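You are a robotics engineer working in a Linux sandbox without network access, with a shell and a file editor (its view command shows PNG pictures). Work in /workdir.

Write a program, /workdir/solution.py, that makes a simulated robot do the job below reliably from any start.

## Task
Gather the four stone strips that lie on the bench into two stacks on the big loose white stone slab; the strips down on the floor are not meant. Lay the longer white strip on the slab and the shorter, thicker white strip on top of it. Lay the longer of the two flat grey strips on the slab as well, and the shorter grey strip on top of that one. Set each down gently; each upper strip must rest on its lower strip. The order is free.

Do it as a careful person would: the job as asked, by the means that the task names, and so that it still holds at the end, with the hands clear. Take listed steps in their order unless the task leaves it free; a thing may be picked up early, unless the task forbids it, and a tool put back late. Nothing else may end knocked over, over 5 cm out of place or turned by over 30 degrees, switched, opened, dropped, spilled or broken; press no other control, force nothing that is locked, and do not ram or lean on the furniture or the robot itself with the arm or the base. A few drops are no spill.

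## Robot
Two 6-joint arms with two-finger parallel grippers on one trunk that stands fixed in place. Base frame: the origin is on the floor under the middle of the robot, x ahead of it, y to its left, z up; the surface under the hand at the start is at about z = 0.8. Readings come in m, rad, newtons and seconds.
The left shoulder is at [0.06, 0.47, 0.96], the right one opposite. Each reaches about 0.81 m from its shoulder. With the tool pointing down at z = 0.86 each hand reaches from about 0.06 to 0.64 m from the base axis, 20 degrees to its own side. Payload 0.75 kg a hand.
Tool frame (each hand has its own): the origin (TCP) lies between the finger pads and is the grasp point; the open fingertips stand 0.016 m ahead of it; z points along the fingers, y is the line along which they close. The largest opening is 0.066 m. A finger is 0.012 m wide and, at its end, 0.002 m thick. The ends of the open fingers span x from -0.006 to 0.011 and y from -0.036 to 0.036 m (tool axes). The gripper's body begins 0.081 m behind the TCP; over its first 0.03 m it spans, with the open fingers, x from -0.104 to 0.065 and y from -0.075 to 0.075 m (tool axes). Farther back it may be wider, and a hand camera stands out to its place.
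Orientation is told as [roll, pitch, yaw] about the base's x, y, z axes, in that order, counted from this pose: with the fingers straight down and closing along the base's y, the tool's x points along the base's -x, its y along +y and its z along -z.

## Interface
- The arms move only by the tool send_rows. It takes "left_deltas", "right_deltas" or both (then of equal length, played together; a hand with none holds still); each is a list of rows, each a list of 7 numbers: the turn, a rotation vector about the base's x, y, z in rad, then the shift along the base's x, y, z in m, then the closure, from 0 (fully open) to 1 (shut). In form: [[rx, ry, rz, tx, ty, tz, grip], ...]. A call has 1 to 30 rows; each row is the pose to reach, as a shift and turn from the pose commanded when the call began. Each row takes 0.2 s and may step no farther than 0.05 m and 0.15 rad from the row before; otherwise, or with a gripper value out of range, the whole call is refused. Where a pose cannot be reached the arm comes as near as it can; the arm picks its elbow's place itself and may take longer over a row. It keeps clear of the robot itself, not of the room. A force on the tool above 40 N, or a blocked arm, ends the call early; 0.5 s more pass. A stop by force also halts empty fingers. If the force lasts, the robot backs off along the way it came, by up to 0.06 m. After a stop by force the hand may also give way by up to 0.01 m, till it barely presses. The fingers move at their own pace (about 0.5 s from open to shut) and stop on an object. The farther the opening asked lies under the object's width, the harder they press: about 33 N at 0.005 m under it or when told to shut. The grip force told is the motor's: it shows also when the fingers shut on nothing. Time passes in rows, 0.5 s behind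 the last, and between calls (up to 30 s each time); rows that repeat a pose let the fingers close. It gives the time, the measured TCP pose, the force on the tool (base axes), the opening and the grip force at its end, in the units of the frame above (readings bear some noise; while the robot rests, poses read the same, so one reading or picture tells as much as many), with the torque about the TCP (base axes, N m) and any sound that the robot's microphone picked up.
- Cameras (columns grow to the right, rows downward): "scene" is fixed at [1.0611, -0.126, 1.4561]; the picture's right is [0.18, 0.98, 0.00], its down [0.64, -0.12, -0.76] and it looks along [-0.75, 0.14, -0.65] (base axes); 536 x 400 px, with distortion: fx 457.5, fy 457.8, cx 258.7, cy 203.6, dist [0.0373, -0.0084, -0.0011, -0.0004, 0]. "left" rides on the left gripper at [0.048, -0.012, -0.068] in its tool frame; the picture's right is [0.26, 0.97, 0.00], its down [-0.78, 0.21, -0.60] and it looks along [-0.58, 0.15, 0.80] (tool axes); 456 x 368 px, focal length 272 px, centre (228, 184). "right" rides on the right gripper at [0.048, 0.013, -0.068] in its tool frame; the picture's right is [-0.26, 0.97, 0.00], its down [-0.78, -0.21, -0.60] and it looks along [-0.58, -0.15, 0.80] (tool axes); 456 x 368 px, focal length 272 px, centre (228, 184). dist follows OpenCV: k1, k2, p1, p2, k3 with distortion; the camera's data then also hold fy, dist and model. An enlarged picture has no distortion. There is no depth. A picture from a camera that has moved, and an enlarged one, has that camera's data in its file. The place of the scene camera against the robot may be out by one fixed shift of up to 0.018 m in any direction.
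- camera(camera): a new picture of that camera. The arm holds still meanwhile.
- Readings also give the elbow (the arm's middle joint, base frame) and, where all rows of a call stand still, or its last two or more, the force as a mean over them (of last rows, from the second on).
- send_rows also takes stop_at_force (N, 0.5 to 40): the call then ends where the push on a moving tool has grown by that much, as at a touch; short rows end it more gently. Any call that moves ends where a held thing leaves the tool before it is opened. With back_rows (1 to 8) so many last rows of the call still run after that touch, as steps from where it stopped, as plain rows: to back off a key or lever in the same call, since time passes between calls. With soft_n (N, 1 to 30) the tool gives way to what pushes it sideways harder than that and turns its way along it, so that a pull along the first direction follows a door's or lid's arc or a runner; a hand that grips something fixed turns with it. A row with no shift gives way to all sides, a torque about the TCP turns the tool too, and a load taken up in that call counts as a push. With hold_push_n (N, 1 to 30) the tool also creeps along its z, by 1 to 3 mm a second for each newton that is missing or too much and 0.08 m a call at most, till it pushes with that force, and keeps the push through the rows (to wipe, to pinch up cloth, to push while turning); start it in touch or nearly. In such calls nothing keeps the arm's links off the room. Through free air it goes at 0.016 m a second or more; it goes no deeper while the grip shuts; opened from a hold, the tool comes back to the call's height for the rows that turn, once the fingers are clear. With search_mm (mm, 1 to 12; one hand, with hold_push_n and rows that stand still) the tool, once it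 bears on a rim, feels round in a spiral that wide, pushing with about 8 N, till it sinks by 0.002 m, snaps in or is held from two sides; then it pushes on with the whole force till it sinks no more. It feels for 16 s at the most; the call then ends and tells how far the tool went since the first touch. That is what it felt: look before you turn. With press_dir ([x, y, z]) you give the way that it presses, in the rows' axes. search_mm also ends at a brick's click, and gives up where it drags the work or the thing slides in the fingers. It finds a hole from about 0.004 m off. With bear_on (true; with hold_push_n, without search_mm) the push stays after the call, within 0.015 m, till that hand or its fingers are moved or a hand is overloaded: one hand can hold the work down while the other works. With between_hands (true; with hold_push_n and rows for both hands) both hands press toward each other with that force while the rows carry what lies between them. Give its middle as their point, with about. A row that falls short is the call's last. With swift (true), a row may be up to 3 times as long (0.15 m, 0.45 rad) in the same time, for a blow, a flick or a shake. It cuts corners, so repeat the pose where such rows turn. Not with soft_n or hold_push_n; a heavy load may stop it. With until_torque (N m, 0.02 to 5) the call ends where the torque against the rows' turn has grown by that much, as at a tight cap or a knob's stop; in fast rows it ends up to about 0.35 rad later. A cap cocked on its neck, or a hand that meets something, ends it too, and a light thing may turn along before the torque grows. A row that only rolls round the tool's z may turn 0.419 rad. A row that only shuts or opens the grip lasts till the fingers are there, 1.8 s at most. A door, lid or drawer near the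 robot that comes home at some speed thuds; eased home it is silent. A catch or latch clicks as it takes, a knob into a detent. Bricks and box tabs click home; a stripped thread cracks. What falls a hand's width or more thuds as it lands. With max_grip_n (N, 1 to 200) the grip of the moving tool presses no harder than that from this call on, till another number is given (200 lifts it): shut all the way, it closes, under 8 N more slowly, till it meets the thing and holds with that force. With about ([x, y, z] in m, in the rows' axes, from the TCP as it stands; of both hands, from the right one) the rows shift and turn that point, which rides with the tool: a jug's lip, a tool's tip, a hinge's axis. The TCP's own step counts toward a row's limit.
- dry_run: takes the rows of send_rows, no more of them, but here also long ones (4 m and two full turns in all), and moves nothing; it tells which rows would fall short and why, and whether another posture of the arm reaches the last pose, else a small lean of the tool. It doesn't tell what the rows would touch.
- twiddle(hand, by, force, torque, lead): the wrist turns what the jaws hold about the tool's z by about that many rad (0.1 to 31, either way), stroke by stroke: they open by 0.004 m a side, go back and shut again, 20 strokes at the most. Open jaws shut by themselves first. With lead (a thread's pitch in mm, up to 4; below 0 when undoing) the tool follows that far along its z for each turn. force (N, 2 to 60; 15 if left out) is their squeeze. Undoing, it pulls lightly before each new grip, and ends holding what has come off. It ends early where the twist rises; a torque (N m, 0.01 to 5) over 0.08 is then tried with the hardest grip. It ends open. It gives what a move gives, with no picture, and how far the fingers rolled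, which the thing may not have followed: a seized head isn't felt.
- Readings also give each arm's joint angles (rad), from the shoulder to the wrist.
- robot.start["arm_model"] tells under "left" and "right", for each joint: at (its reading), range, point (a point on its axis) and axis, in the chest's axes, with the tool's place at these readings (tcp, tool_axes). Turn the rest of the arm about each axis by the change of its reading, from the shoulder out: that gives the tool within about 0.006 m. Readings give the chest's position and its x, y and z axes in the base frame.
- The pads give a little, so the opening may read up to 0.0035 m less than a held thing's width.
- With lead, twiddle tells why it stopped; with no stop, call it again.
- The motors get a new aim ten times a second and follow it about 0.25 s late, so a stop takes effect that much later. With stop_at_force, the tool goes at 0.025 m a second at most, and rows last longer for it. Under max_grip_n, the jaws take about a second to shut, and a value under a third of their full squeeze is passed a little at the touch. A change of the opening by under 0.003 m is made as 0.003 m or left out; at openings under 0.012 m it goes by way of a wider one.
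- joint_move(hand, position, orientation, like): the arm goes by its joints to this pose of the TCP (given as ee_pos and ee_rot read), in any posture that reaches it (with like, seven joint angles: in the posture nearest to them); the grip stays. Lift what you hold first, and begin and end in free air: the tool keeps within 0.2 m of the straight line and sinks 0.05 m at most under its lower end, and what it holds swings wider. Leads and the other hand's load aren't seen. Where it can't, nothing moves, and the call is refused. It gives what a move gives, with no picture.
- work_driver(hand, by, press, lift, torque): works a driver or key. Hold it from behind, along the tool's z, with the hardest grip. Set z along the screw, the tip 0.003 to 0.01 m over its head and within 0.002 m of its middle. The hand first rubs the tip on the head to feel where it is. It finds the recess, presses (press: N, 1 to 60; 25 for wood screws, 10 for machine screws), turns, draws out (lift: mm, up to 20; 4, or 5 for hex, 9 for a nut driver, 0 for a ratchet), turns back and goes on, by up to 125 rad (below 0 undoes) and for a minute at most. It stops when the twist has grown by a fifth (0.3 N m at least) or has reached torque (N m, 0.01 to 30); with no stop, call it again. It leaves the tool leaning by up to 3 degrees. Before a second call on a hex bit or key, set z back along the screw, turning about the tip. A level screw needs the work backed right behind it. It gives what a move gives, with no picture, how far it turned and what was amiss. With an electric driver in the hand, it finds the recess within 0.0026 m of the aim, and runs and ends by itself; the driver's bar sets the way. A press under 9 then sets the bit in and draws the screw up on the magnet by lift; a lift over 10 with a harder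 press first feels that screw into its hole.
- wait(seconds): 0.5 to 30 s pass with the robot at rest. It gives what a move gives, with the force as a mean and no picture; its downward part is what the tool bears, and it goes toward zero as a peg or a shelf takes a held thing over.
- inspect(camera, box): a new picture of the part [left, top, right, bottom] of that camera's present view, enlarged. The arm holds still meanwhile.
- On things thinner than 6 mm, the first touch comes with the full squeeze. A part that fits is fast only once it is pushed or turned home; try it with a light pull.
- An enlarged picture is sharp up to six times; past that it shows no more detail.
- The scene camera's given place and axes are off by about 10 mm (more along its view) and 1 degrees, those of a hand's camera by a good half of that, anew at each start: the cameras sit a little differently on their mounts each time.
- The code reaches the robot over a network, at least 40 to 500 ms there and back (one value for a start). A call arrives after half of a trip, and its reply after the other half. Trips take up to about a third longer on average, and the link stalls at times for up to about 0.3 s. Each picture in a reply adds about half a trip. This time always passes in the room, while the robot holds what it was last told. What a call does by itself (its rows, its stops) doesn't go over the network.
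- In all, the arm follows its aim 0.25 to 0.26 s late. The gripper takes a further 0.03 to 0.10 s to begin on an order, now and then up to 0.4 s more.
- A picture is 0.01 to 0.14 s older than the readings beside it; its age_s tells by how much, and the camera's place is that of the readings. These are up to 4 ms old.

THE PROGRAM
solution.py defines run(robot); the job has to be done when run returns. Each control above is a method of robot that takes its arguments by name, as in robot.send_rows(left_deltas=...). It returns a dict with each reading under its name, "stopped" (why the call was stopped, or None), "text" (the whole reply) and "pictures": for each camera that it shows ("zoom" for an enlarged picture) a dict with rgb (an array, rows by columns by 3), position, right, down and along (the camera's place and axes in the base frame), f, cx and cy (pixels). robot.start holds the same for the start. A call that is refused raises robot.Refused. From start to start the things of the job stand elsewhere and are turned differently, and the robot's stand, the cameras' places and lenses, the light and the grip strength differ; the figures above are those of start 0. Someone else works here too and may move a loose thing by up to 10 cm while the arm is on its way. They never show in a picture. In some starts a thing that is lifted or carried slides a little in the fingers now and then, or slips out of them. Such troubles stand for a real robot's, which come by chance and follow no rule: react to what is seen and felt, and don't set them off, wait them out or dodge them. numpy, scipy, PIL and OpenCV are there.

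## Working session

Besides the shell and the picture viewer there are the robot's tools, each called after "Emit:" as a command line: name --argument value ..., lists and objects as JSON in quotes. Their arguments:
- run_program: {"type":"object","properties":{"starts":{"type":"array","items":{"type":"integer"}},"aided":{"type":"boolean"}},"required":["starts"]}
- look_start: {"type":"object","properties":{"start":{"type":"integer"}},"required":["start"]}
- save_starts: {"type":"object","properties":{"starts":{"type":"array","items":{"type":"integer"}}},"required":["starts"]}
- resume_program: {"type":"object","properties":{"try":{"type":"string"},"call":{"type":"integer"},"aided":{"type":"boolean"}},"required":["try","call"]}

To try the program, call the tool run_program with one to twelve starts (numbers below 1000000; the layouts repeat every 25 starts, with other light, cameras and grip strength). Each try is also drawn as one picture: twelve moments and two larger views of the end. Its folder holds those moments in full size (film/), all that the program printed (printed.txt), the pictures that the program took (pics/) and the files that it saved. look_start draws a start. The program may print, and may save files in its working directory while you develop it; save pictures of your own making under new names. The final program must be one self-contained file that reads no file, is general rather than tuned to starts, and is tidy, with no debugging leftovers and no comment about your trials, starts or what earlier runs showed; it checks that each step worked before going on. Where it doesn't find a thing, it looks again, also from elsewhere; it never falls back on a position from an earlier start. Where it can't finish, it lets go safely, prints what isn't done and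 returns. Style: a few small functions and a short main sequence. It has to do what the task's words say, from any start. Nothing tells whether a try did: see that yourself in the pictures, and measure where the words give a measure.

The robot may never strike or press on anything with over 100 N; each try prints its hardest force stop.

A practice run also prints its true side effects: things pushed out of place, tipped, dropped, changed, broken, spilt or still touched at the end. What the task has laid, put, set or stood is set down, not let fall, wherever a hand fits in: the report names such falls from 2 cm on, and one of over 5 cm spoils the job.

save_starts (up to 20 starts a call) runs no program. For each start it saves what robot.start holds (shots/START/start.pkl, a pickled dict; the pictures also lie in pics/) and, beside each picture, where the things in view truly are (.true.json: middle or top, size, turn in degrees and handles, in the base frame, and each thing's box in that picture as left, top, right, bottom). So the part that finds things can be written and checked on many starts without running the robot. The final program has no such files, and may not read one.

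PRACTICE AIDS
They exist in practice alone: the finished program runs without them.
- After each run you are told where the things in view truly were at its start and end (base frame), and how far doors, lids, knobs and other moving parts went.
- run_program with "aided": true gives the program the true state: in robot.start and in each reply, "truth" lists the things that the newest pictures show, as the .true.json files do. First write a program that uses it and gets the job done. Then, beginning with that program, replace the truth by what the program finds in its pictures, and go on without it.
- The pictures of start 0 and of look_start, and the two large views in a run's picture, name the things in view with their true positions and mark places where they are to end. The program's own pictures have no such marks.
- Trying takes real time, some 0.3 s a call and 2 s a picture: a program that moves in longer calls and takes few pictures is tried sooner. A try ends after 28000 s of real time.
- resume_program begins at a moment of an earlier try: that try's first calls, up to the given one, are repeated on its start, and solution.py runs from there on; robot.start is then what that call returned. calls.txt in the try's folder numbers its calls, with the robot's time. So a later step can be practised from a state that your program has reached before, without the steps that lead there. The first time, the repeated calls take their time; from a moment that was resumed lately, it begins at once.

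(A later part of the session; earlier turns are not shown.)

View /workdir/runs/007_start7/film.png

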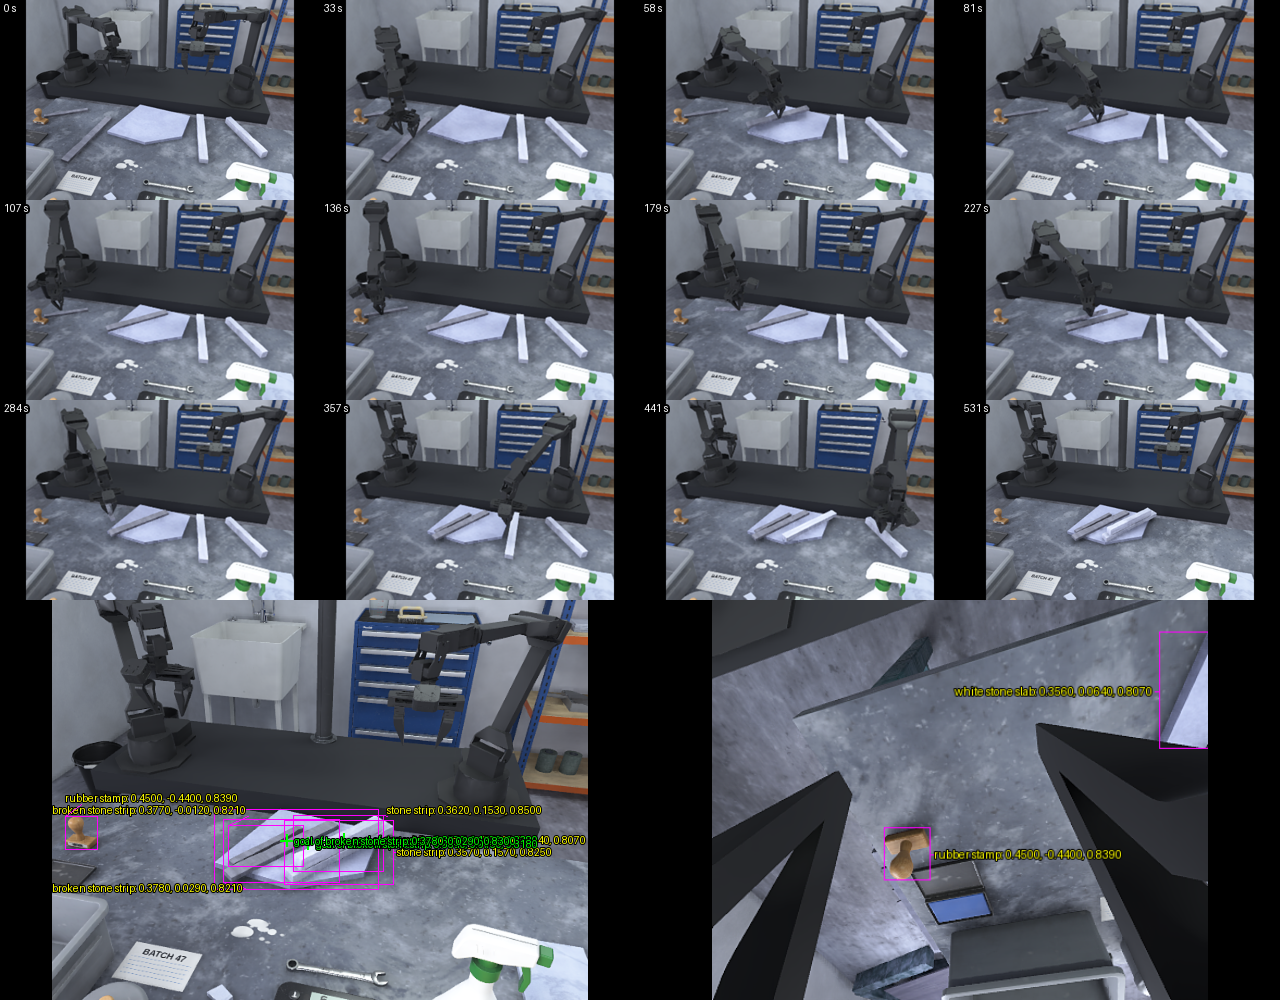

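```bash
cd /workdir && sed -n '24,66p;70,135p' runs/007_start7/printed.txt | cut -c1-185
```

```text
 26 right bring.carry.go               tip [ 0.5038 -0.1754  0.8256] yaw -7.3 err [-7. 15.  3.] [ -1.7   0.7 -11.5] F [  0.7   0.1 -11.8] w 0.034 
      TRUTH long grey [0.497, -0.173, 0.842] -11.0 tilt 1 [0.834, 0.849]
 27 right bring.carry.go               tip [ 0.5036 -0.1753  0.8347] yaw -7.7 err [-3. 10. -4.] [-1.9  0.8 -2.5] F [11.8  6.4 -8.4] w 0.034 
      TRUTH long grey [0.47, -0.137, 0.846] -11.0 tilt 1 [0.84, 0.853]
 28 right bring.carry.go               tip [ 0.4774 -0.1402  0.8394] yaw -7.4 err [-3. -4.  1.] [1.  1.7 2.2] F [21.6 16.8 -6.1] w 0.034 
      TRUTH long grey [0.439, -0.103, 0.846] -15.0 tilt 0 [0.84, 0.852]
 29 right bring.carry.go               tip [ 0.4468 -0.106   0.8386] yaw -11.4 err [-4. -8.  1.] [-0.6  1.6  1.4] F [13.7 11.7 -5.9] w 0.034 
      TRUTH long grey [0.41, -0.066, 0.85] -27.0 tilt 1 [0.843, 0.857]
 30 right bring.carry.go               tip [ 0.4176 -0.0707  0.8426] yaw -23.5 err [ -9. -11.  -2.] [-0.7  2.6  5.4] F [-11.9 -14.1  -3.1] w 0.034 
      TRUTH long grey [0.382, -0.03, 0.846] -39.0 tilt 1 [0.839, 0.853]
 31 right bring.carry.go               tip [ 0.3891 -0.0363  0.8425] yaw -35.1 err [ -4. -14.   4.] [-0.3  2.6  5.3] F [-13.5 -19.2  -1.9] w 0.0338 
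      TRUTH long grey [0.352, 0.007, 0.845] -51.0 tilt 1 [0.838, 0.852]
 32 right bring.carry.go               tip [ 0.3586 -0.0002  0.8417] yaw -47.5 err [ -3. -14.  -3.] [-1.7  4.4  4.5] F [-13.6 -23.3  -3.3] w 0.0338 
   UNMOVED slab True call 33
 34 right set_down.go                  tip [ 0.36   -0.0003  0.8409] yaw -47.8 err [ 1. -6. -8.] [-0.3  4.4  3.7] F [11.9 19.7 -2.8] w 0.0338 
      TRUTH long grey [0.354, 0.001, 0.832] -51.0 tilt 1 [0.823, 0.841]
 35 right set_down.feel_down           tip [ 0.3601 -0.0062  0.8281] yaw -47.1 err [1. 1. 3.] [-0.2 -1.5 -2.8] F [13.  21.4 -4.6] w 0.0338 
      TRUTH long grey [0.354, 0.003, 0.827] -51.0 tilt 2 [0.817, 0.837]
 36 right set_down.feel_down           tip [ 0.3601 -0.0041  0.8228] yaw -47.2 err [10. -0.  1.] [-0.2  0.5  1.2] F [-2.8 -4.6  1.6] w 0.0338 
      TRUTH long grey [0.354, 0.002, 0.822] -51.0 tilt 0 [0.815, 0.829]
 37 right set_down.feel_down           tip [ 0.3597 -0.0052  0.8181] yaw -47.1 err [-3. -3.  3.] [-0.6 -0.6 -0.7] F [-11.7 -19.1  -1.2] w 0.0338 
 38 right set_down.feel_down           tip [ 0.3612 -0.0029  0.8172] yaw -47.1 err [ 6. -9.  4.] [0.9 1.8 3.1] F [-11.1 -17.    6. ] w 0.0338 
 39 right set_down.feel_down           tip [ 0.3618 -0.0017  0.817 ] yaw -47.1 err [12. -3. -0.] [0.6 1.2 3.8] F [-10.1 -15.3   6.6] w 0.0338 
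 40 right set_down.feel_down           tip [ 0.3619 -0.0017  0.817 ] yaw -47.1 err [-0. -0. -0.] [0.1 0.  4. ] F [-2.9 -7.2 14.2] w 0.0338 
GAP long grey 0.0018 0.0002
      TRUTH long grey [0.353, 0.001, 0.833] -51.0 tilt 2 [0.825, 0.841]
 42 right set_down.go                  tip [ 0.3588 -0.0063  0.8287] yaw -47.5 err [-15.   8.  -4.] [-1.5 -1.7 -8.5] F [  1.7   2.2 -11.8] w 0.0338 
      TRUTH long grey [0.354, 0.002, 0.842] -50.0 tilt 1 [0.835, 0.849]
 43 right set_down.go                  tip [ 0.3598 -0.0043  0.8375] yaw -47.1 err [-4.  2.  3.] [-0.5  0.4  0.3] F [  4.5   6.4 -10.3] w 0.0338 
      TRUTH long grey [0.353, 0.002, 0.834] -50.0 tilt 1 [0.828, 0.841]
 44 right set_down.feel_down           tip [ 0.359  -0.0055  0.8301] yaw -47.1 err [1. 1. 3.] [-1.3 -0.8  2.6] F [5.2 7.6 1.5] w 0.0338 
      TRUTH long grey [0.351, -0.001, 0.825] -51.0 tilt 1 [0.819, 0.832]
 45 right set_down.feel_down           tip [ 0.3577 -0.0079  0.8208] yaw -47.1 err [-2.  2.  0.] [-1.3 -2.4 -1.8] F [4.2 6.7 0.8] w 0.0338 
      TRUTH long grey [0.353, 0.001, 0.821] -51.0 tilt 1 [0.815, 0.828]
 46 right set_down.feel_down           tip [ 0.3593 -0.0054  0.8174] yaw -47.4 err [-2.  5. -1.] [-1.  -0.8  0.6] F [-14.2 -20.5  -1.8] w 0.0338 
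 47 right set_down.feel_down           tip [ 0.3597 -0.0051  0.8165] yaw -47.3 err [ 4. -2. -1.] [-0.6 -0.5  3.1] F [10.  15.  11.4] w 0.0338 
 48 right set_down.feel_down           tip [ 0.3597 -0.0051  0.8164] yaw -47.3 err [ 4. -3. -0.] [0.  0.1 3.9] F [ 6.8 10.  17. ] w 0.0338 
GAP long grey 0.0012 0.0002
 51 right withdraw.rise                tip [ 0.3602 -0.0058  0.8719] yaw -47.2 err [-20.   5.   1.] [ 1.5  0.7 -2.5] F [-0.6 -0.3 -7.5] w 0.0537 
 53 right withdraw.park.go             tip [ 0.2318 -0.2971  1.0483] yaw 0.1 err [38. 18.  2.] [ 1.8  2.9 18.3] F [8.1 7.2 3.8] w 0.0658 
56 SURVEY {'slab': [0.45], 'long white': [0.53, 0.07, 0.53], 'short white': [0.12, 0.08, 0.48], 'long grey': [0.41, 0.07, 0.09], 'short grey': [0.13, 0.39, 0.12]}
      slab         [0.374  0.0534 0.8   ] 80.3 truth [0.356, 0.064, 0.807] 81.0 tilt 0
      long white   [0.4033 0.2818 0.8   ] 5.4 truth [0.382, 0.296, 0.81] -174.0 tilt 0
=== PICK short grey
 57 right pick.overview.go             tip [ 0.3203 -0.2848  0.9885] yaw -61.5 err [-7. 15.  4.] [-0.4 -1.  -1.5] F [-9.4 -6.  -3.6] w 0.0658 
   fit#28 pick.locate ['short grey'] [ 0.3716 -0.3821  0.8   ] yaw -58.3 score 0.38/1.00 tilt [1.9 0.6] 0.1s
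 61 right pick.go                      tip [ 0.3669 -0.3846  0.8347] yaw -58.0 err [ 3. 18.  5.] [-5.  -2.  -2.3] F [1.5 1.2 5.4] w 0.0439 
 62 right pick.go                      tip [ 0.3713 -0.3846  0.8348] yaw -58.6 err [-5.  1. -5.] [-0.6 -2.  -2.2] F [-10.   -4.    1.7] w 0.0439 
   fit#29 pick.locate ['short grey'] [ 0.3689 -0.3815  0.8   ] yaw -55.0 score 0.19/0.64 tilt [1.6 0.1] 0.1s
   UNMOVED short grey True call 65
 66 right pick.go                      tip [ 0.3685 -0.3828  0.8367] yaw -55.2 err [ 4. -1. -3.] [-0.7 -0.9 -0.3] F [12.7  3.8 -3.6] w 0.0439 
   fit#30 pick.locate ['short grey'] [ 0.3685 -0.3763  0.8   ] yaw -52.7 score 0.18/0.64 tilt [-1.2 -0. ] 0.1s
   UNMOVED short grey True call 69
 70 right pick.go                      tip [ 0.3685 -0.3769  0.8359] yaw -52.4 err [1. 4. 4.] [-0.4 -0.2 -1.1] F [-8.6 -3.5  1.8] w 0.0439 
   fit#31 pick.locate ['short grey'] [ 0.3743 -0.3865  0.8   ] yaw -55.6 score 0.19/0.70 tilt [ 1.3 -0.3] 0.1s
   UNMOVED short grey True call 73
 74 right pick.go                      tip [ 0.3727 -0.3878  0.8349] yaw -55.4 err [-10.   1.   3.] [-1.9 -0.9 -2.1] F [-9.1 -2.3  3.5] w 0.0439 
   fit#32 pick.locate ['short grey'] [ 0.3727 -0.3838  0.8   ] yaw -52.6 score 0.18/0.64 tilt [0.9 0.3] 0.1s
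   UNMOVED short grey True call 77
 78 right pick.feel_down               tip [ 0.3721 -0.3838  0.824 ] yaw -52.6 err [ 6.  8. -1.] [-1.   0.4 -1. ] F [1.3 1.6 6.5] w 0.0439 
 79 right pick.feel_down               tip [ 0.373  -0.3853  0.8135] yaw -52.5 err [-2.  2.  1.] [-0.1 -1.  -0.5] F [2.9 1.2 6.5] w 0.0439 
 80 right pick.feel_down               tip [ 0.3722 -0.385   0.8059] yaw -52.6 err [-3.  4. -1.] [-0.9 -0.7 -0.8] F [2.  0.2 6.4] w 0.0439 
 81 right pick.feel_down               tip [ 0.3718 -0.3843  0.8007] yaw -52.7 err [-3.  4. -3.] [-1.3 -0.  -1.2] F [ 0.4 -0.9 11.2] w 0.044 
 82 right pick.feel_down               tip [ 0.3727 -0.384   0.8007] yaw -52.7 err [-1. -1. -2.] [-0.4  0.3  4. ] F [-1.8  1.4 26.7] w 0.0454 
 83 right pick.feel_down               tip [ 0.3732 -0.3837  0.8008] yaw -52.7 err [  4. -10.   1.] [0.6 0.3 4.1] F [-5.   2.5 37.9] w 0.0462 
      TRUTH short grey [0.353, -0.368, 0.806] -57.0 tilt 1 [0.8, 0.812]
    grip Grip(name='short grey', lean=np.float64(0.08726646259971647), hang=np.float64(0.000793778097555764)) offset [-0.0025 -0.0063  0.    ] mount [-0.0001  0.007   0.0034]
      TRUTH short grey [0.367, -0.358, 0.841] -57.0 tilt 3 [0.835, 0.848]
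 86 right bring.carry.go               tip [ 0.3807 -0.3789  0.8349] yaw -52.7 err [  6. -14.  -1.] [7.6 5.3 0.1] F [  0.5  -0.8 -10.9] w 0.0196 
      TRUTH short grey [0.363, -0.36, 0.845] -56.0 tilt 3 [0.838, 0.852]
 87 right bring.carry.go               tip [ 0.3774 -0.3811  0.8386] yaw -52.1 err [ 11. -18.   9.] [4.3 3.2 3.8] F [11.8  4.7 -7.1] w 0.0196 
      TRUTH short grey [0.36, -0.332, 0.843] -57.0 tilt 2 [0.836, 0.849]
 88 right bring.carry.go               tip [ 0.374  -0.3532  0.8365] yaw -52.3 err [-1. -5.  5.] [1.9 2.  1.7] F [-11.   -6.   -0.9] w 0.0196 
      TRUTH short grey [0.358, -0.304, 0.842] -57.0 tilt 2 [0.835, 0.849]
 89 right bring.carry.go               tip [ 0.3722 -0.3254  0.8358] yaw -52.3 err [-2. -5.  5.] [1.2 0.6 1. ] F [-10.9  -6.   -1.5] w 0.0196 
      TRUTH short grey [0.357, -0.274, 0.842] -57.0 tilt 1 [0.834, 0.849]
 90 right bring.carry.go               tip [ 0.372  -0.2956  0.8349] yaw -52.7 err [ 1. -1. -2.] [1.9 1.2 0.1] F [-10.1  -7.2  -0.9] w 0.0196 
      TRUTH short grey [0.356, -0.245, 0.842] -57.0 tilt 1 [0.834, 0.849]
 91 right bring.carry.go               tip [ 0.3708 -0.2664  0.8351] yaw -52.7 err [-1. -1. -2.] [1.7 1.4 0.3] F [-9.5 -8.  -0.8] w 0.0196 
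      TRUTH short grey [0.351, -0.219, 0.841] -43.0 tilt 2 [0.833, 0.849]
 92 right bring.carry.go               tip [ 0.3708 -0.2372  0.8341] yaw -38.3 err [8. 3. 1.] [ 2.7  1.3 -0.7] F [-9.6 -9.3  1.5] w 0.0196 
      TRUTH short grey [0.346, -0.196, 0.86] -21.0 tilt 3 [0.853, 0.867]
 93 right bring.carry.go               tip [ 0.3705 -0.2062  0.8529] yaw -17.0 err [15.  1. -0.] [3.3 3.  3.1] F [-7.3 -8.4 -2.9] w 0.0196 
      TRUTH short grey [0.343, -0.175, 0.855] 1.0 tilt 3 [0.847, 0.862]
 94 right bring.carry.go               tip [ 0.3682 -0.1767  0.8476] yaw 4.7 err [5. 6. 5.] [ 2.   3.2 -2.2] F [ -9.  -11.3   0.2] w 0.0196 
      TRUTH short grey [0.344, -0.155, 0.854] 22.0 tilt 5 [0.841, 0.866]
 95 right bring.carry.go               tip [ 0.3677 -0.148   0.8482] yaw 26.2 err [ 2. 17.  7.] [ 2.5  2.5 -1.6] F [ -9.7 -11.7  -0.8] w 0.0196 
      TRUTH short grey [0.346, -0.133, 0.849] 43.0 tilt 6 [0.835, 0.864]
 96 right bring.carry.go               tip [ 0.3645 -0.119   0.8439] yaw 47.7 err [-2. 16.  9.] [ 0.4  2.2 -5.9] F [ -9.7 -11.9  -1.4] w 0.0196 
      TRUTH short grey [0.352, -0.109, 0.85] 65.0 tilt 7 [0.833, 0.866]
 97 right bring.carry.go               tip [ 0.3637 -0.0904  0.844 ] yaw 68.7 err [-4. 19.  4.] [ 0.9  1.5 -5.8] F [-10.9 -14.3  -0.8] w 0.0196 
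      TRUTH short grey [0.359, -0.082, 0.848] 86.0 tilt 7 [0.83, 0.866]
 98 right bring.carry.go               tip [ 0.3623 -0.0609  0.8422] yaw 90.2 err [-7. 14.  5.] [ 0.6  1.9 -7.6] F [-11.3 -15.5  -0.5] w 0.0196 
      TRUTH short grey [0.366, -0.052, 0.847] 108.0 tilt 7 [0.828, 0.866]
 99 right bring.carry.go               tip [ 0.3605 -0.0322  0.8413] yaw 111.9 err [-14.  17.  12.] [ 0.1  1.5 -8.5] F [-12.3 -17.6  -1.5] w 0.0196 
      TRUTH short grey [0.365, -0.052, 0.843] 108.0 tilt 7 [0.824, 0.862]
100 right bring.carry.go               tip [ 0.36   -0.0324  0.8374] yaw 111.7 err [-14.  15.   9.] [ -0.5   1.3 -12.4] F [12.4 16.4 -3.4] w 0.0196 
      TRUTH short grey [0.365, -0.054, 0.851] 108.0 tilt 8 [0.832, 0.87]
101 right bring.carry.go               tip [ 0.3596 -0.0337  0.8453] yaw 111.4 err [-4.  6.  3.] [-0.9 -0.  -4.5] F [14.3 19.6 -3.2] w 0.0196 
      TRUTH short grey [0.372, -0.02, 0.857] 129.0 tilt 8 [0.837, 0.878]
102 right bring.carry.go               tip [ 0.3598 -0.0043  0.8524] yaw 132.4 err [11.  7. -5.] [0.5 0.4 2.6] F [-14.2 -20.8  -1.6] w 0.0196 
   UNMOVED long grey False call 103
104 right bring.carry.go               tip [ 0.3596 -0.004   0.8523] yaw 132.7 err [4. 6. 0.] [0.3 0.7 2.5] F [ -6.4 -10.3   0.7] w 0.0196 
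      TRUTH short grey [0.373, -0.05, 0.852] 129.0 tilt 8 [0.833, 0.872]
105 right bring.carry.go               tip [ 0.36   -0.0339  0.8471] yaw 132.6 err [-7.  6. -1.] [-0.3 -0.1 -2.7] F [13.7 20.3 -4.1] w 0.0196 
      TRUTH short grey [0.375, -0.078, 0.857] 129.0 tilt 10 [0.833, 0.88]
106 right bring.carry.go               tip [ 0.3624 -0.0623  0.8534] yaw 133.0 err [ 2. -5.  4.] [1.  0.6 3.6] F [12.8 18.3 -3.7] w 0.0196 
      TRUTH short grey [0.375, -0.108, 0.857] 129.0 tilt 10 [0.833, 0.88]
107 right bring.carry.go               tip [ 0.3623 -0.0923  0.8537] yaw 133.0 err [ 5. -5.  4.] [-0.  -0.2  3.9] F [12.4 16.4 -3.6] w 0.0196 
```

```bash
cd /workdir && sed -n '135,284p' runs/007_start7/printed.txt | cut -c1-175 | grep -v "^      [sl]"; grep -B5 -A1 "stopped" runs/007_start2/printed.txt | cut -c1-260
```

```text
107 right bring.carry.go               tip [ 0.3623 -0.0923  0.8537] yaw 133.0 err [ 5. -5.  4.] [-0.  -0.2  3.9] F [12.4 16.4 -3.6] w 0.0196 
      TRUTH short grey [0.374, -0.138, 0.846] 129.0 tilt 10 [0.822, 0.87]
108 right bring.carry.go               tip [ 0.3609 -0.1228  0.843 ] yaw 133.0 err [10. -1.  4.] [-2.4 -1.6  5.2] F [10.3 12.4 -5.2] w 0.0196 
      TRUTH short grey [0.372, -0.169, 0.858] 115.0 tilt 10 [0.836, 0.881]
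109 right bring.carry.go               tip [ 0.3636 -0.151   0.8557] yaw 118.8 err [ 2. -9.  6.] [-0.8 -0.7  5.9] F [11.8 12.3 -4.8] w 0.0196 
      TRUTH short grey [0.366, -0.201, 0.861] 93.0 tilt 9 [0.839, 0.883]
110 right bring.carry.go               tip [ 0.3667 -0.1802  0.8579] yaw 97.3 err [ -6. -18.   2.] [ 1.1 -0.8  8.1] F [11.8 11.5 -4.5] w 0.0196 
      TRUTH short grey [0.367, -0.201, 0.858] 92.0 tilt 10 [0.835, 0.882]
111 right bring.carry.go               tip [ 0.367  -0.1801  0.8559] yaw 96.4 err [  8. -16. -14.] [ 1.4 -0.7  6.1] F [3.  2.9 4.4] w 0.0196 
      TRUTH short grey [0.358, -0.228, 0.853] 71.0 tilt 9 [0.832, 0.875]
112 right bring.carry.go               tip [ 0.3668 -0.208   0.8508] yaw 76.0 err [-10.  -9.   4.] [-0.1  0.5  1. ] F [12.1 11.1 -4.7] w 0.0196 
      TRUTH short grey [0.352, -0.255, 0.854] 50.0 tilt 8 [0.833, 0.874]
113 right bring.carry.go               tip [ 0.3683 -0.2391  0.8512] yaw 54.2 err [-8. -3. -3.] [ 0.3 -1.4  1.4] F [12.2  9.1 -5.1] w 0.0196 
      TRUTH short grey [0.349, -0.276, 0.854] 28.0 tilt 8 [0.834, 0.874]
114 right bring.carry.go               tip [ 0.3705 -0.2668  0.8521] yaw 32.6 err [ -6. -12.  -7.] [1.3 0.2 2.3] F [11.   7.8 -6.4] w 0.0196 
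      TRUTH short grey [0.346, -0.297, 0.84] 6.0 tilt 8 [0.821, 0.859]
115 right bring.carry.go               tip [ 0.37   -0.2959  0.8383] yaw 11.1 err [ -7. -12. -10.] [-0.2  0.4  3.5] F [5.6 3.6 1.4] w 0.0196 
      TRUTH short grey [0.349, -0.317, 0.84] -15.0 tilt 7 [0.822, 0.858]
116 right bring.carry.go               tip [ 0.3725 -0.3247  0.8382] yaw -9.7 err [ -7. -13.   2.] [1.3 0.9 3.4] F [10.4  5.2 -6.3] w 0.0196 
      TRUTH short grey [0.352, -0.341, 0.84] -37.0 tilt 6 [0.824, 0.856]
117 right bring.carry.go               tip [ 0.3722 -0.3565  0.838 ] yaw -31.7 err [-12.  -3.  -9.] [-0.  -1.5  3.2] F [11.3  5.  -7.4] w 0.0196 
      TRUTH short grey [0.358, -0.364, 0.84] -58.0 tilt 5 [0.825, 0.854]
118 right bring.carry.go               tip [ 0.3716 -0.3852  0.8373] yaw -53.0 err [-6.  2. -8.] [-1.5 -1.   2.5] F [12.2  4.5 -7. ] w 0.0196 
121 SURVEY {'slab': [0.45], 'long white': [0.53, 0.16, 0.53], 'short white': [0.12, 0.2, 0.48], 'long grey': [0.41, 0.15, 0.14]}
      TRUTH short grey [0.357, -0.364, 0.836] -58.0 tilt 5 [0.822, 0.85]
122 right bring.carry.go               tip [ 0.3707 -0.3852  0.8336] yaw -52.9 err [-3.  6. -6.] [-2.3 -0.9 -1.2] F [-2.2  0.7  4.4] w 0.0196 
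      TRUTH short grey [0.358, -0.333, 0.839] -58.0 tilt 4 [0.825, 0.853]
123 right bring.carry.go               tip [ 0.3715 -0.3552  0.8364] yaw -53.1 err [ -1.   3. -10.] [-0.6 -0.1  1.6] F [-11.2  -5.5  -0.7] w 0.0196 
      TRUTH short grey [0.357, -0.305, 0.837] -58.0 tilt 4 [0.823, 0.85]
124 right bring.carry.go               tip [ 0.3714 -0.3271  0.8341] yaw -53.1 err [ -2.   3. -10.] [ 0.4 -1.1 -0.7] F [-10.7  -6.3  -1.2] w 0.0196 
      TRUTH short grey [0.354, -0.275, 0.837] -57.0 tilt 4 [0.823, 0.851]
125 right bring.carry.go               tip [ 0.3691 -0.2968  0.8347] yaw -52.8 err [-7.  2. -5.] [-0.9 -0.  -0.1] F [-10.4  -7.7   0.5] w 0.0196 
      TRUTH short grey [0.353, -0.245, 0.836] -57.0 tilt 4 [0.823, 0.85]
126 right bring.carry.go               tip [ 0.3683 -0.2666  0.8333] yaw -52.7 err [-8.  8. -3.] [-0.7  1.1 -1.5] F [-10.5  -8.2   0. ] w 0.0196 
      TRUTH short grey [0.349, -0.218, 0.835] -43.0 tilt 4 [0.822, 0.849]
127 right bring.carry.go               tip [ 0.368  -0.2359  0.8324] yaw -38.3 err [0. 4. 1.] [-0.1  2.6 -2.4] F [-8.6 -8.   0.4] w 0.0196 
      TRUTH short grey [0.344, -0.197, 0.854] -22.0 tilt 5 [0.84, 0.867]
128 right bring.carry.go               tip [ 0.3676 -0.2074  0.8498] yaw -17.2 err [ 6.  9. -4.] [0.5 1.7 0. ] F [-1.1 -1.4 -8.6] w 0.0196 
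      TRUTH short grey [0.343, -0.176, 0.853] 0.0 tilt 6 [0.837, 0.868]
129 right bring.carry.go               tip [ 0.3681 -0.178   0.8494] yaw 4.8 err [6. 8. 7.] [ 1.9  1.8 -0.4] F [-10.1 -10.2  -1. ] w 0.0196 
      TRUTH short grey [0.342, -0.156, 0.852] 22.0 tilt 7 [0.835, 0.868]
130 right bring.carry.go               tip [ 0.3652 -0.1496  0.848 ] yaw 26.2 err [ 0. 16.  7.] [ 0.1  0.9 -1.8] F [-10.2 -12.2  -0.8] w 0.0196 
      TRUTH short grey [0.346, -0.132, 0.846] 43.0 tilt 13 [0.818, 0.875]
131 right bring.carry.go               tip [ 0.3644 -0.1193  0.8478] yaw 47.6 err [ 1. 16.  8.] [ 0.4  1.9 -2. ] F [-10.4 -12.2  -1.3] w 0.0196 
      TRUTH short grey [0.352, -0.108, 0.846] 64.0 tilt 14 [0.816, 0.876]
132 right bring.carry.go               tip [ 0.3638 -0.0903  0.8471] yaw 68.6 err [-1. 17.  2.] [ 1.   1.7 -2.7] F [-10.5 -13.7  -2. ] w 0.0196 
      TRUTH short grey [0.359, -0.081, 0.844] 86.0 tilt 15 [0.812, 0.875]
133 right bring.carry.go               tip [ 0.3622 -0.0611  0.8451] yaw 90.4 err [-3. 10.  9.] [ 0.5  1.6 -4.7] F [-11.9 -15.1  -1.2] w 0.0196 
      TRUTH short grey [0.366, -0.05, 0.842] 108.0 tilt 16 [0.809, 0.876]
134 right bring.carry.go               tip [ 0.361  -0.0314  0.8437] yaw 111.7 err [-4. 21.  9.] [ 0.5  2.2 -6.1] F [-12.3 -17.2  -1.2] w 0.0196 
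      TRUTH long grey [0.366, 0.015, 0.821] -44.0 tilt 0 [0.815, 0.827]
      TRUTH short grey [0.372, -0.02, 0.84] 128.0 tilt 11 [0.815, 0.865]
135 right bring.carry.go               tip [ 0.3595 -0.0046  0.8398] yaw 132.7 err [-16.  17.   2.] [  0.3   0.  -10. ] F [-14.6 -22.7  -0.8] w 0.0196 
136 right bring.carry.go               tip [ 0.3584 -0.0042  0.8385] yaw 132.9 err [-21.  15.   6.] [ -0.9   0.4 -11.3] F [14.1 19.2 -0.9] w 0.0196 
      TRUTH short grey [0.37, -0.02, 0.844] 129.0 tilt 10 [0.821, 0.867]
137 right bring.carry.go               tip [ 0.3576 -0.0047  0.8432] yaw 132.8 err [-6.  4.  2.] [-1.6 -0.  -6.6] F [16.5 23.5 -3.7] w 0.0196 
   UNMOVED long grey False call 138
      TRUTH short grey [0.373, -0.02, 0.85] 129.0 tilt 10 [0.826, 0.873]
139 right bring.carry.go               tip [ 0.3602 -0.0035  0.8489] yaw 132.8 err [ 1. -0.  2.] [ 1.   1.1 -0.9] F [-1.   0.2 -8. ] w 0.0196 
      TRUTH short grey [0.375, -0.048, 0.855] 129.0 tilt 10 [0.831, 0.879]
140 right bring.carry.go               tip [ 0.3621 -0.0329  0.8543] yaw 132.9 err [ 7. -5.  2.] [1.8 0.9 4.5] F [14.1 19.4 -3.9] w 0.0196 
      TRUTH short grey [0.375, -0.077, 0.855] 129.0 tilt 10 [0.831, 0.879]
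141 right bring.carry.go               tip [ 0.3622 -0.0615  0.8544] yaw 132.8 err [11. -5.  1.] [0.9 1.4 4.6] F [12.5 18.  -2.7] w 0.0196 
      TRUTH short grey [0.376, -0.107, 0.855] 129.0 tilt 11 [0.831, 0.88]
142 right bring.carry.go               tip [ 0.3634 -0.0915  0.8549] yaw 133.1 err [12.  0.  6.] [1.1 0.6 5.1] F [12.9 15.3 -2.9] w 0.0196 
      TRUTH short grey [0.377, -0.137, 0.842] 129.0 tilt 13 [0.814, 0.87]
143 right bring.carry.go               tip [ 0.3644 -0.1218  0.8435] yaw 132.8 err [14. -9.  0.] [ 1.1 -0.6  5.7] F [13.8 14.9 -4.1] w 0.0196 
      TRUTH short grey [0.373, -0.168, 0.857] 114.0 tilt 12 [0.83, 0.884]
144 right bring.carry.go               tip [ 0.3654 -0.1498  0.8582] yaw 118.9 err [  2. -17.   6.] [1.  0.5 8.4] F [12.4 13.5 -4.2] w 0.0196 
      TRUTH short grey [0.373, -0.171, 0.854] 114.0 tilt 12 [0.826, 0.882]
145 right bring.carry.go               tip [ 0.3656 -0.152   0.8556] yaw 118.1 err [  7. -14.  -8.] [ 1.2 -1.7  5.8] F [-2.  -1.6  2. ] w 0.0196 
      TRUTH short grey [0.366, -0.201, 0.849] 92.0 tilt 12 [0.823, 0.876]
146 right bring.carry.go               tip [ 0.3661 -0.1804  0.8508] yaw 96.9 err [-2. -9. -4.] [ 0.5 -1.1  1. ] F [12.3 11.  -4.8] w 0.0196 
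      TRUTH short grey [0.359, -0.228, 0.85] 70.0 tilt 11 [0.824, 0.875]
147 right bring.carry.go               tip [ 0.3678 -0.2085  0.8514] yaw 75.3 err [-11. -12.  -8.] [ 1.  -0.   1.6] F [10.2  9.2 -5.9] w 0.0196 
      TRUTH short grey [0.351, -0.254, 0.851] 49.0 tilt 10 [0.826, 0.875]
148 right bring.carry.go               tip [ 0.3676 -0.2387  0.8522] yaw 54.2 err [-13.  -4.  -3.] [-0.4 -1.   2.4] F [12.2  9.  -3.7] w 0.0196 
      TRUTH short grey [0.348, -0.276, 0.85] 28.0 tilt 10 [0.826, 0.874]
149 right bring.carry.go               tip [ 0.3696 -0.2677  0.8516] yaw 32.8 err [ -6. -11.  -4.] [ 0.5 -0.7  1.8] F [11.9  8.3 -4.4] w 0.0196 
      TRUTH short grey [0.345, -0.297, 0.834] 6.0 tilt 10 [0.811, 0.857]
150 right bring.carry.go               tip [ 0.3693 -0.2963  0.8361] yaw 11.3 err [-9. -7. -6.] [-0.9  0.1  1.3] F [1.4 2.  5.2] w 0.0196 
      TRUTH short grey [0.349, -0.318, 0.835] -16.0 tilt 9 [0.813, 0.856]
151 right bring.carry.go               tip [ 0.3729 -0.3264  0.8367] yaw -10.3 err [ -6. -11.  -9.] [ 1.7 -0.8  1.9] F [11.4  6.1 -6. ] w 0.0196 
      TRUTH short grey [0.35, -0.34, 0.835] -37.0 tilt 8 [0.816, 0.855]
152 right bring.carry.go               tip [ 0.3699 -0.3554  0.8374] yaw -31.5 err [-11.   1.  -6.] [-2.3 -0.5  2.6] F [ 8.6  3.4 -7.5] w 0.0196 
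      TRUTH short grey [0.359, -0.365, 0.837] -58.0 tilt 7 [0.817, 0.856]
153 right bring.carry.go               tip [ 0.373  -0.3872  0.8387] yaw -52.9 err [-11.   0.  -6.] [-0.  -3.   3.9] F [ 7.2  1.9 -6.9] w 0.0196 
156 SURVEY {'slab': [0.49], 'long white': [0.53, 0.14, 0.53], 'short white': [0.12, 0.15, 0.48], 'long grey': [0.41, 0.14, 0.1]}
      TRUTH short grey [0.358, -0.364, 0.831] -58.0 tilt 7 [0.813, 0.849]
157 right bring.carry.go               tip [ 0.3719 -0.3853  0.833 ] yaw -52.8 err [-5.  7. -5.] [-1.1 -1.1 -1.8] F [0.9 1.  4.5] w 0.0196 
      TRUTH short grey [0.36, -0.334, 0.833] -58.0 tilt 7 [0.815, 0.851]
158 right bring.carry.go               tip [ 0.3745 -0.3562  0.835 ] yaw -52.7 err [-3.  4. -3.] [ 1.5 -0.1  0.2] F [-10.3  -5.2  -0.4] w 0.0196 
      TRUTH short grey [0.359, -0.305, 0.833] -58.0 tilt 7 [0.815, 0.851]
159 right bring.carry.go               tip [ 0.3737 -0.3269  0.835 ] yaw -52.7 err [-4.  3. -3.] [0.8 1.1 0.2] F [-10.   -5.9  -0.4] w 0.0196 
      TRUTH short grey [0.359, -0.277, 0.833] -58.0 tilt 7 [0.815, 0.851]
160 right bring.carry.go               tip [ 0.3732 -0.2984  0.8344] yaw -52.7 err [ 0.  0. -2.] [ 0.5  1.4 -0.4] F [-11.4  -7.3  -0.6] w 0.0196 
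      TRUTH short grey [0.359, -0.249, 0.832] -58.0 tilt 7 [0.814, 0.849]
161 right bring.carry.go               tip [ 0.3734 -0.2711  0.8331] yaw -52.7 err [-1. -1. -2.] [ 0.7  0.6 -1.7] F [-10.4  -7.6  -1.3] w 0.0196 
      TRUTH short grey [0.354, -0.223, 0.831] -51.0 tilt 6 [0.814, 0.848]
162 right bring.carry.go               tip [ 0.3715 -0.2432  0.8325] yaw -46.1 err [-3.  7. -8.] [-1.1  0.3 -2.3] F [-10.1  -8.7   1. ] w 0.0196 
      TRUTH short grey [0.35, -0.2, 0.832] -30.0 tilt 7 [0.814, 0.849]
163 right bring.carry.go               tip [ 0.373  -0.2139  0.8324] yaw -24.7 err [4. 9. 7.] [ 0.4  1.4 -2.4] F [-7.6 -8.   0.7] w 0.0196 
      TRUTH short grey [0.347, -0.18, 0.846] -9.0 tilt 7 [0.828, 0.864]
164 right bring.carry.go               tip [ 0.3726 -0.1862  0.8466] yaw -4.1 err [-1. 15.  7.] [ 0.   0.7 -3.2] F [-7.6 -9.1  0.1] w 0.0196 
      TRUTH short grey [0.348, -0.161, 0.842] 11.0 tilt 14 [0.813, 0.872]
165 right bring.carry.go               tip [ 0.3723 -0.1587  0.8475] yaw 16.4 err [-8. 14.  4.] [-0.2 -0.1 -2.3] F [-10.5 -11.5  -1.1] w 0.0196 
      TRUTH short grey [0.351, -0.138, 0.84] 32.0 tilt 15 [0.809, 0.872]
166 right bring.carry.go               tip [ 0.372  -0.1283  0.8451] yaw 36.9 err [-2. 15.  3.] [-0.2  2.  -4.7] F [-10.5 -12.7  -1.4] w 0.0196 
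      TRUTH short grey [0.358, -0.117, 0.84] 53.0 tilt 16 [0.807, 0.874]
167 right bring.carry.go               tip [ 0.3735 -0.1013  0.8454] yaw 57.8 err [-6. 14.  8.] [ 1.6  0.7 -4.4] F [-11.  -13.1  -0.6] w 0.0196 
      TRUTH short grey [0.364, -0.09, 0.839] 73.0 tilt 17 [0.804, 0.874]
168 right bring.carry.go               tip [ 0.3719 -0.0713  0.844 ] yaw 78.0 err [-4. 17.  2.] [ 0.2  2.5 -5.8] F [-11.8 -15.4  -2.3] w 0.0196 
      TRUTH short grey [0.372, -0.065, 0.836] 95.0 tilt 16 [0.803, 0.87]
169 right bring.carry.go               tip [ 0.3725 -0.0452  0.8424] yaw 98.9 err [-12.  19.   6.] [ 1.1  0.5 -7.4] F [-11.9 -17.6  -1.3] w 0.0196 
      TRUTH short grey [0.378, -0.036, 0.835] 115.0 tilt 11 [0.81, 0.86]
170 right bring.carry.go               tip [ 0.3701 -0.0175  0.8392] yaw 119.4 err [-17.  23.   5.] [ -1.    0.1 -10.6] F [-14.  -19.7  -1.3] w 0.0196 
171 right bring.carry.go               tip [ 0.3699 -0.0155  0.84  ] yaw 119.9 err [-16.  17.  13.] [-1.2  2.1 -9.8] F [ 6.9  8.  -2.6] w 0.0196 
      TRUTH short grey [0.379, -0.038, 0.837] 115.0 tilt 10 [0.814, 0.861]
172 right bring.carry.go               tip [ 0.3705 -0.019   0.841 ] yaw 119.3 err [-8.  7.  1.] [-0.6 -1.4 -8.8] F [15.5 22.3 -3.5] w 0.0196 
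      TRUTH long grey [0.377, 0.028, 0.821] -38.0 tilt 0 [0.815, 0.827]
      TRUTH short grey [0.386, -0.004, 0.846] 136.0 tilt 11 [0.821, 0.872]
173 right bring.carry.go               tip [0.3711 0.0098 0.8505] yaw 139.7 err [12. 11. -3.] [ 0.3 -0.7  0.7] F [-15.6 -25.   -2.3] w 0.0196 
174 right set_down.go                  tip [0.3698 0.0116 0.85  ] yaw 140.0 err [4. 2. 2.] [-1.1  1.2  0.2] F [-15.4 -22.6  -1.7] w 0.0196 
      TRUTH short grey [0.385, -0.003, 0.837] 136.0 tilt 6 [0.822, 0.852]
175 right set_down.feel_down           tip [0.37   0.0112 0.839 ] yaw 140.1 err [-2. -3.  4.] [-0.9  0.8 -1. ] F [2.8 5.3 3.9] w 0.0196 
      TRUTH short grey [0.386, -0.003, 0.834] 137.0 tilt 3 [0.825, 0.842]
176 right set_down.feel_down           tip [0.3702 0.0115 0.8339] yaw 140.0 err [-1. -4.  3.] [-0.7  1.   0.5] F [2.2 5.3 5.6] w 0.0196 
177 right set_down.feel_down           tip [0.3701 0.0113 0.8323] yaw 140.2 err [1. 1. 6.] [-0.8  0.9  2.4] F [-7.5 -9.2  6.7] w 0.0196 
178 right set_down.feel_down           tip [0.3703 0.0113 0.8323] yaw 140.2 err [1. 2. 0.] [0.2 0.  4. ] F [-1.  -1.3 12.3] w 0.0196 
      TRUTH short grey [0.386, -0.003, 0.833] 137.0 tilt 0 [0.827, 0.839]
179 right set_down.feel_down           tip [0.3707 0.0116 0.8318] yaw 140.2 err [ 7. -2. -1.] [0.4 0.3 3.5] F [ 8.1 14.4 16.5] w 0.0196 
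GAP short grey 0.004 0.0008
      TRUTH short grey [0.377, -0.012, 0.821] 145.0 tilt 0 [0.815, 0.827]
182 right withdraw.rise                tip [0.3781 0.008  0.8899] yaw 140.4 err [4. 0. 6.] [3.3 2.8 2.4] F [ 1.3  4.  -5.6] w 0.0394 
184 right withdraw.park.go             tip [ 0.2307 -0.2987  1.0483] yaw 0.4 err [-51.  -2.   7.] [ 0.7  1.3 18.3] F [7.6 8.7 4.1] w 0.0655 
   fit#60 survey.find_stack.locate ['long grey', 'short grey'] [0.3687 0.0447 0.815 ] yaw -39.8 score 0.23/1.00 tilt [-0.2  0.5] 0.3s
187 SURVEY {'slab': [0.47], 'long white': [0.53, 0.08, 0.53], 'short white': [0.18, 0.08, 0.48], 'long grey+short grey': [0.23], 'short grey?': [0.22, 0.1, 0.11]}
142 left pick.feel_down               tip [0.3188 0.4434 0.8413] yaw -79.2 err [ 2. 15.  1.] [-1.2 -0.  -1.1] F [ 2.8 -1.   6.9] w 0.0497 
143 left pick.feel_down               tip [0.3179 0.444  0.8292] yaw -79.3 err [ 0.  9. -1.] [-2.1  0.5 -2.1] F [ 2.8 -0.7  7.1] w 0.0497 
144 left pick.feel_down               tip [0.3187 0.4439 0.8173] yaw -78.7 err [4. 4. 9.] [-1.3  0.5 -1.9] F [4.  1.3 7.5] w 0.0497 
145 left pick.feel_down               tip [0.317  0.4432 0.8052] yaw -79.1 err [4. 6. 2.] [-3.  -0.2 -3.4] F [ 1.7 -0.9  7.4] w 0.0497 
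146 left pick.feel_down               tip [0.3186 0.4434 0.8011] yaw -80.0 err [ -5.   8. -13.] [-1.3 -0.  -0.1] F [-14.4   0.4  16.3] w 0.0504 
147 left pick.feel_down               tip [0.3184 0.4436 0.8012] yaw -80.0 err [  2.  -2. -13.] [-1.6  0.2  4.1] F [-2.7  0.7  5.7] w 0.05 stopped in row 5 (left hand): the force on the tool passed its limit at 51 N (the readings are from after the stop); the 
      TRUTH short white [0.319, 0.449, 0.815] -82.0 tilt 1 [0.8, 0.83]
```

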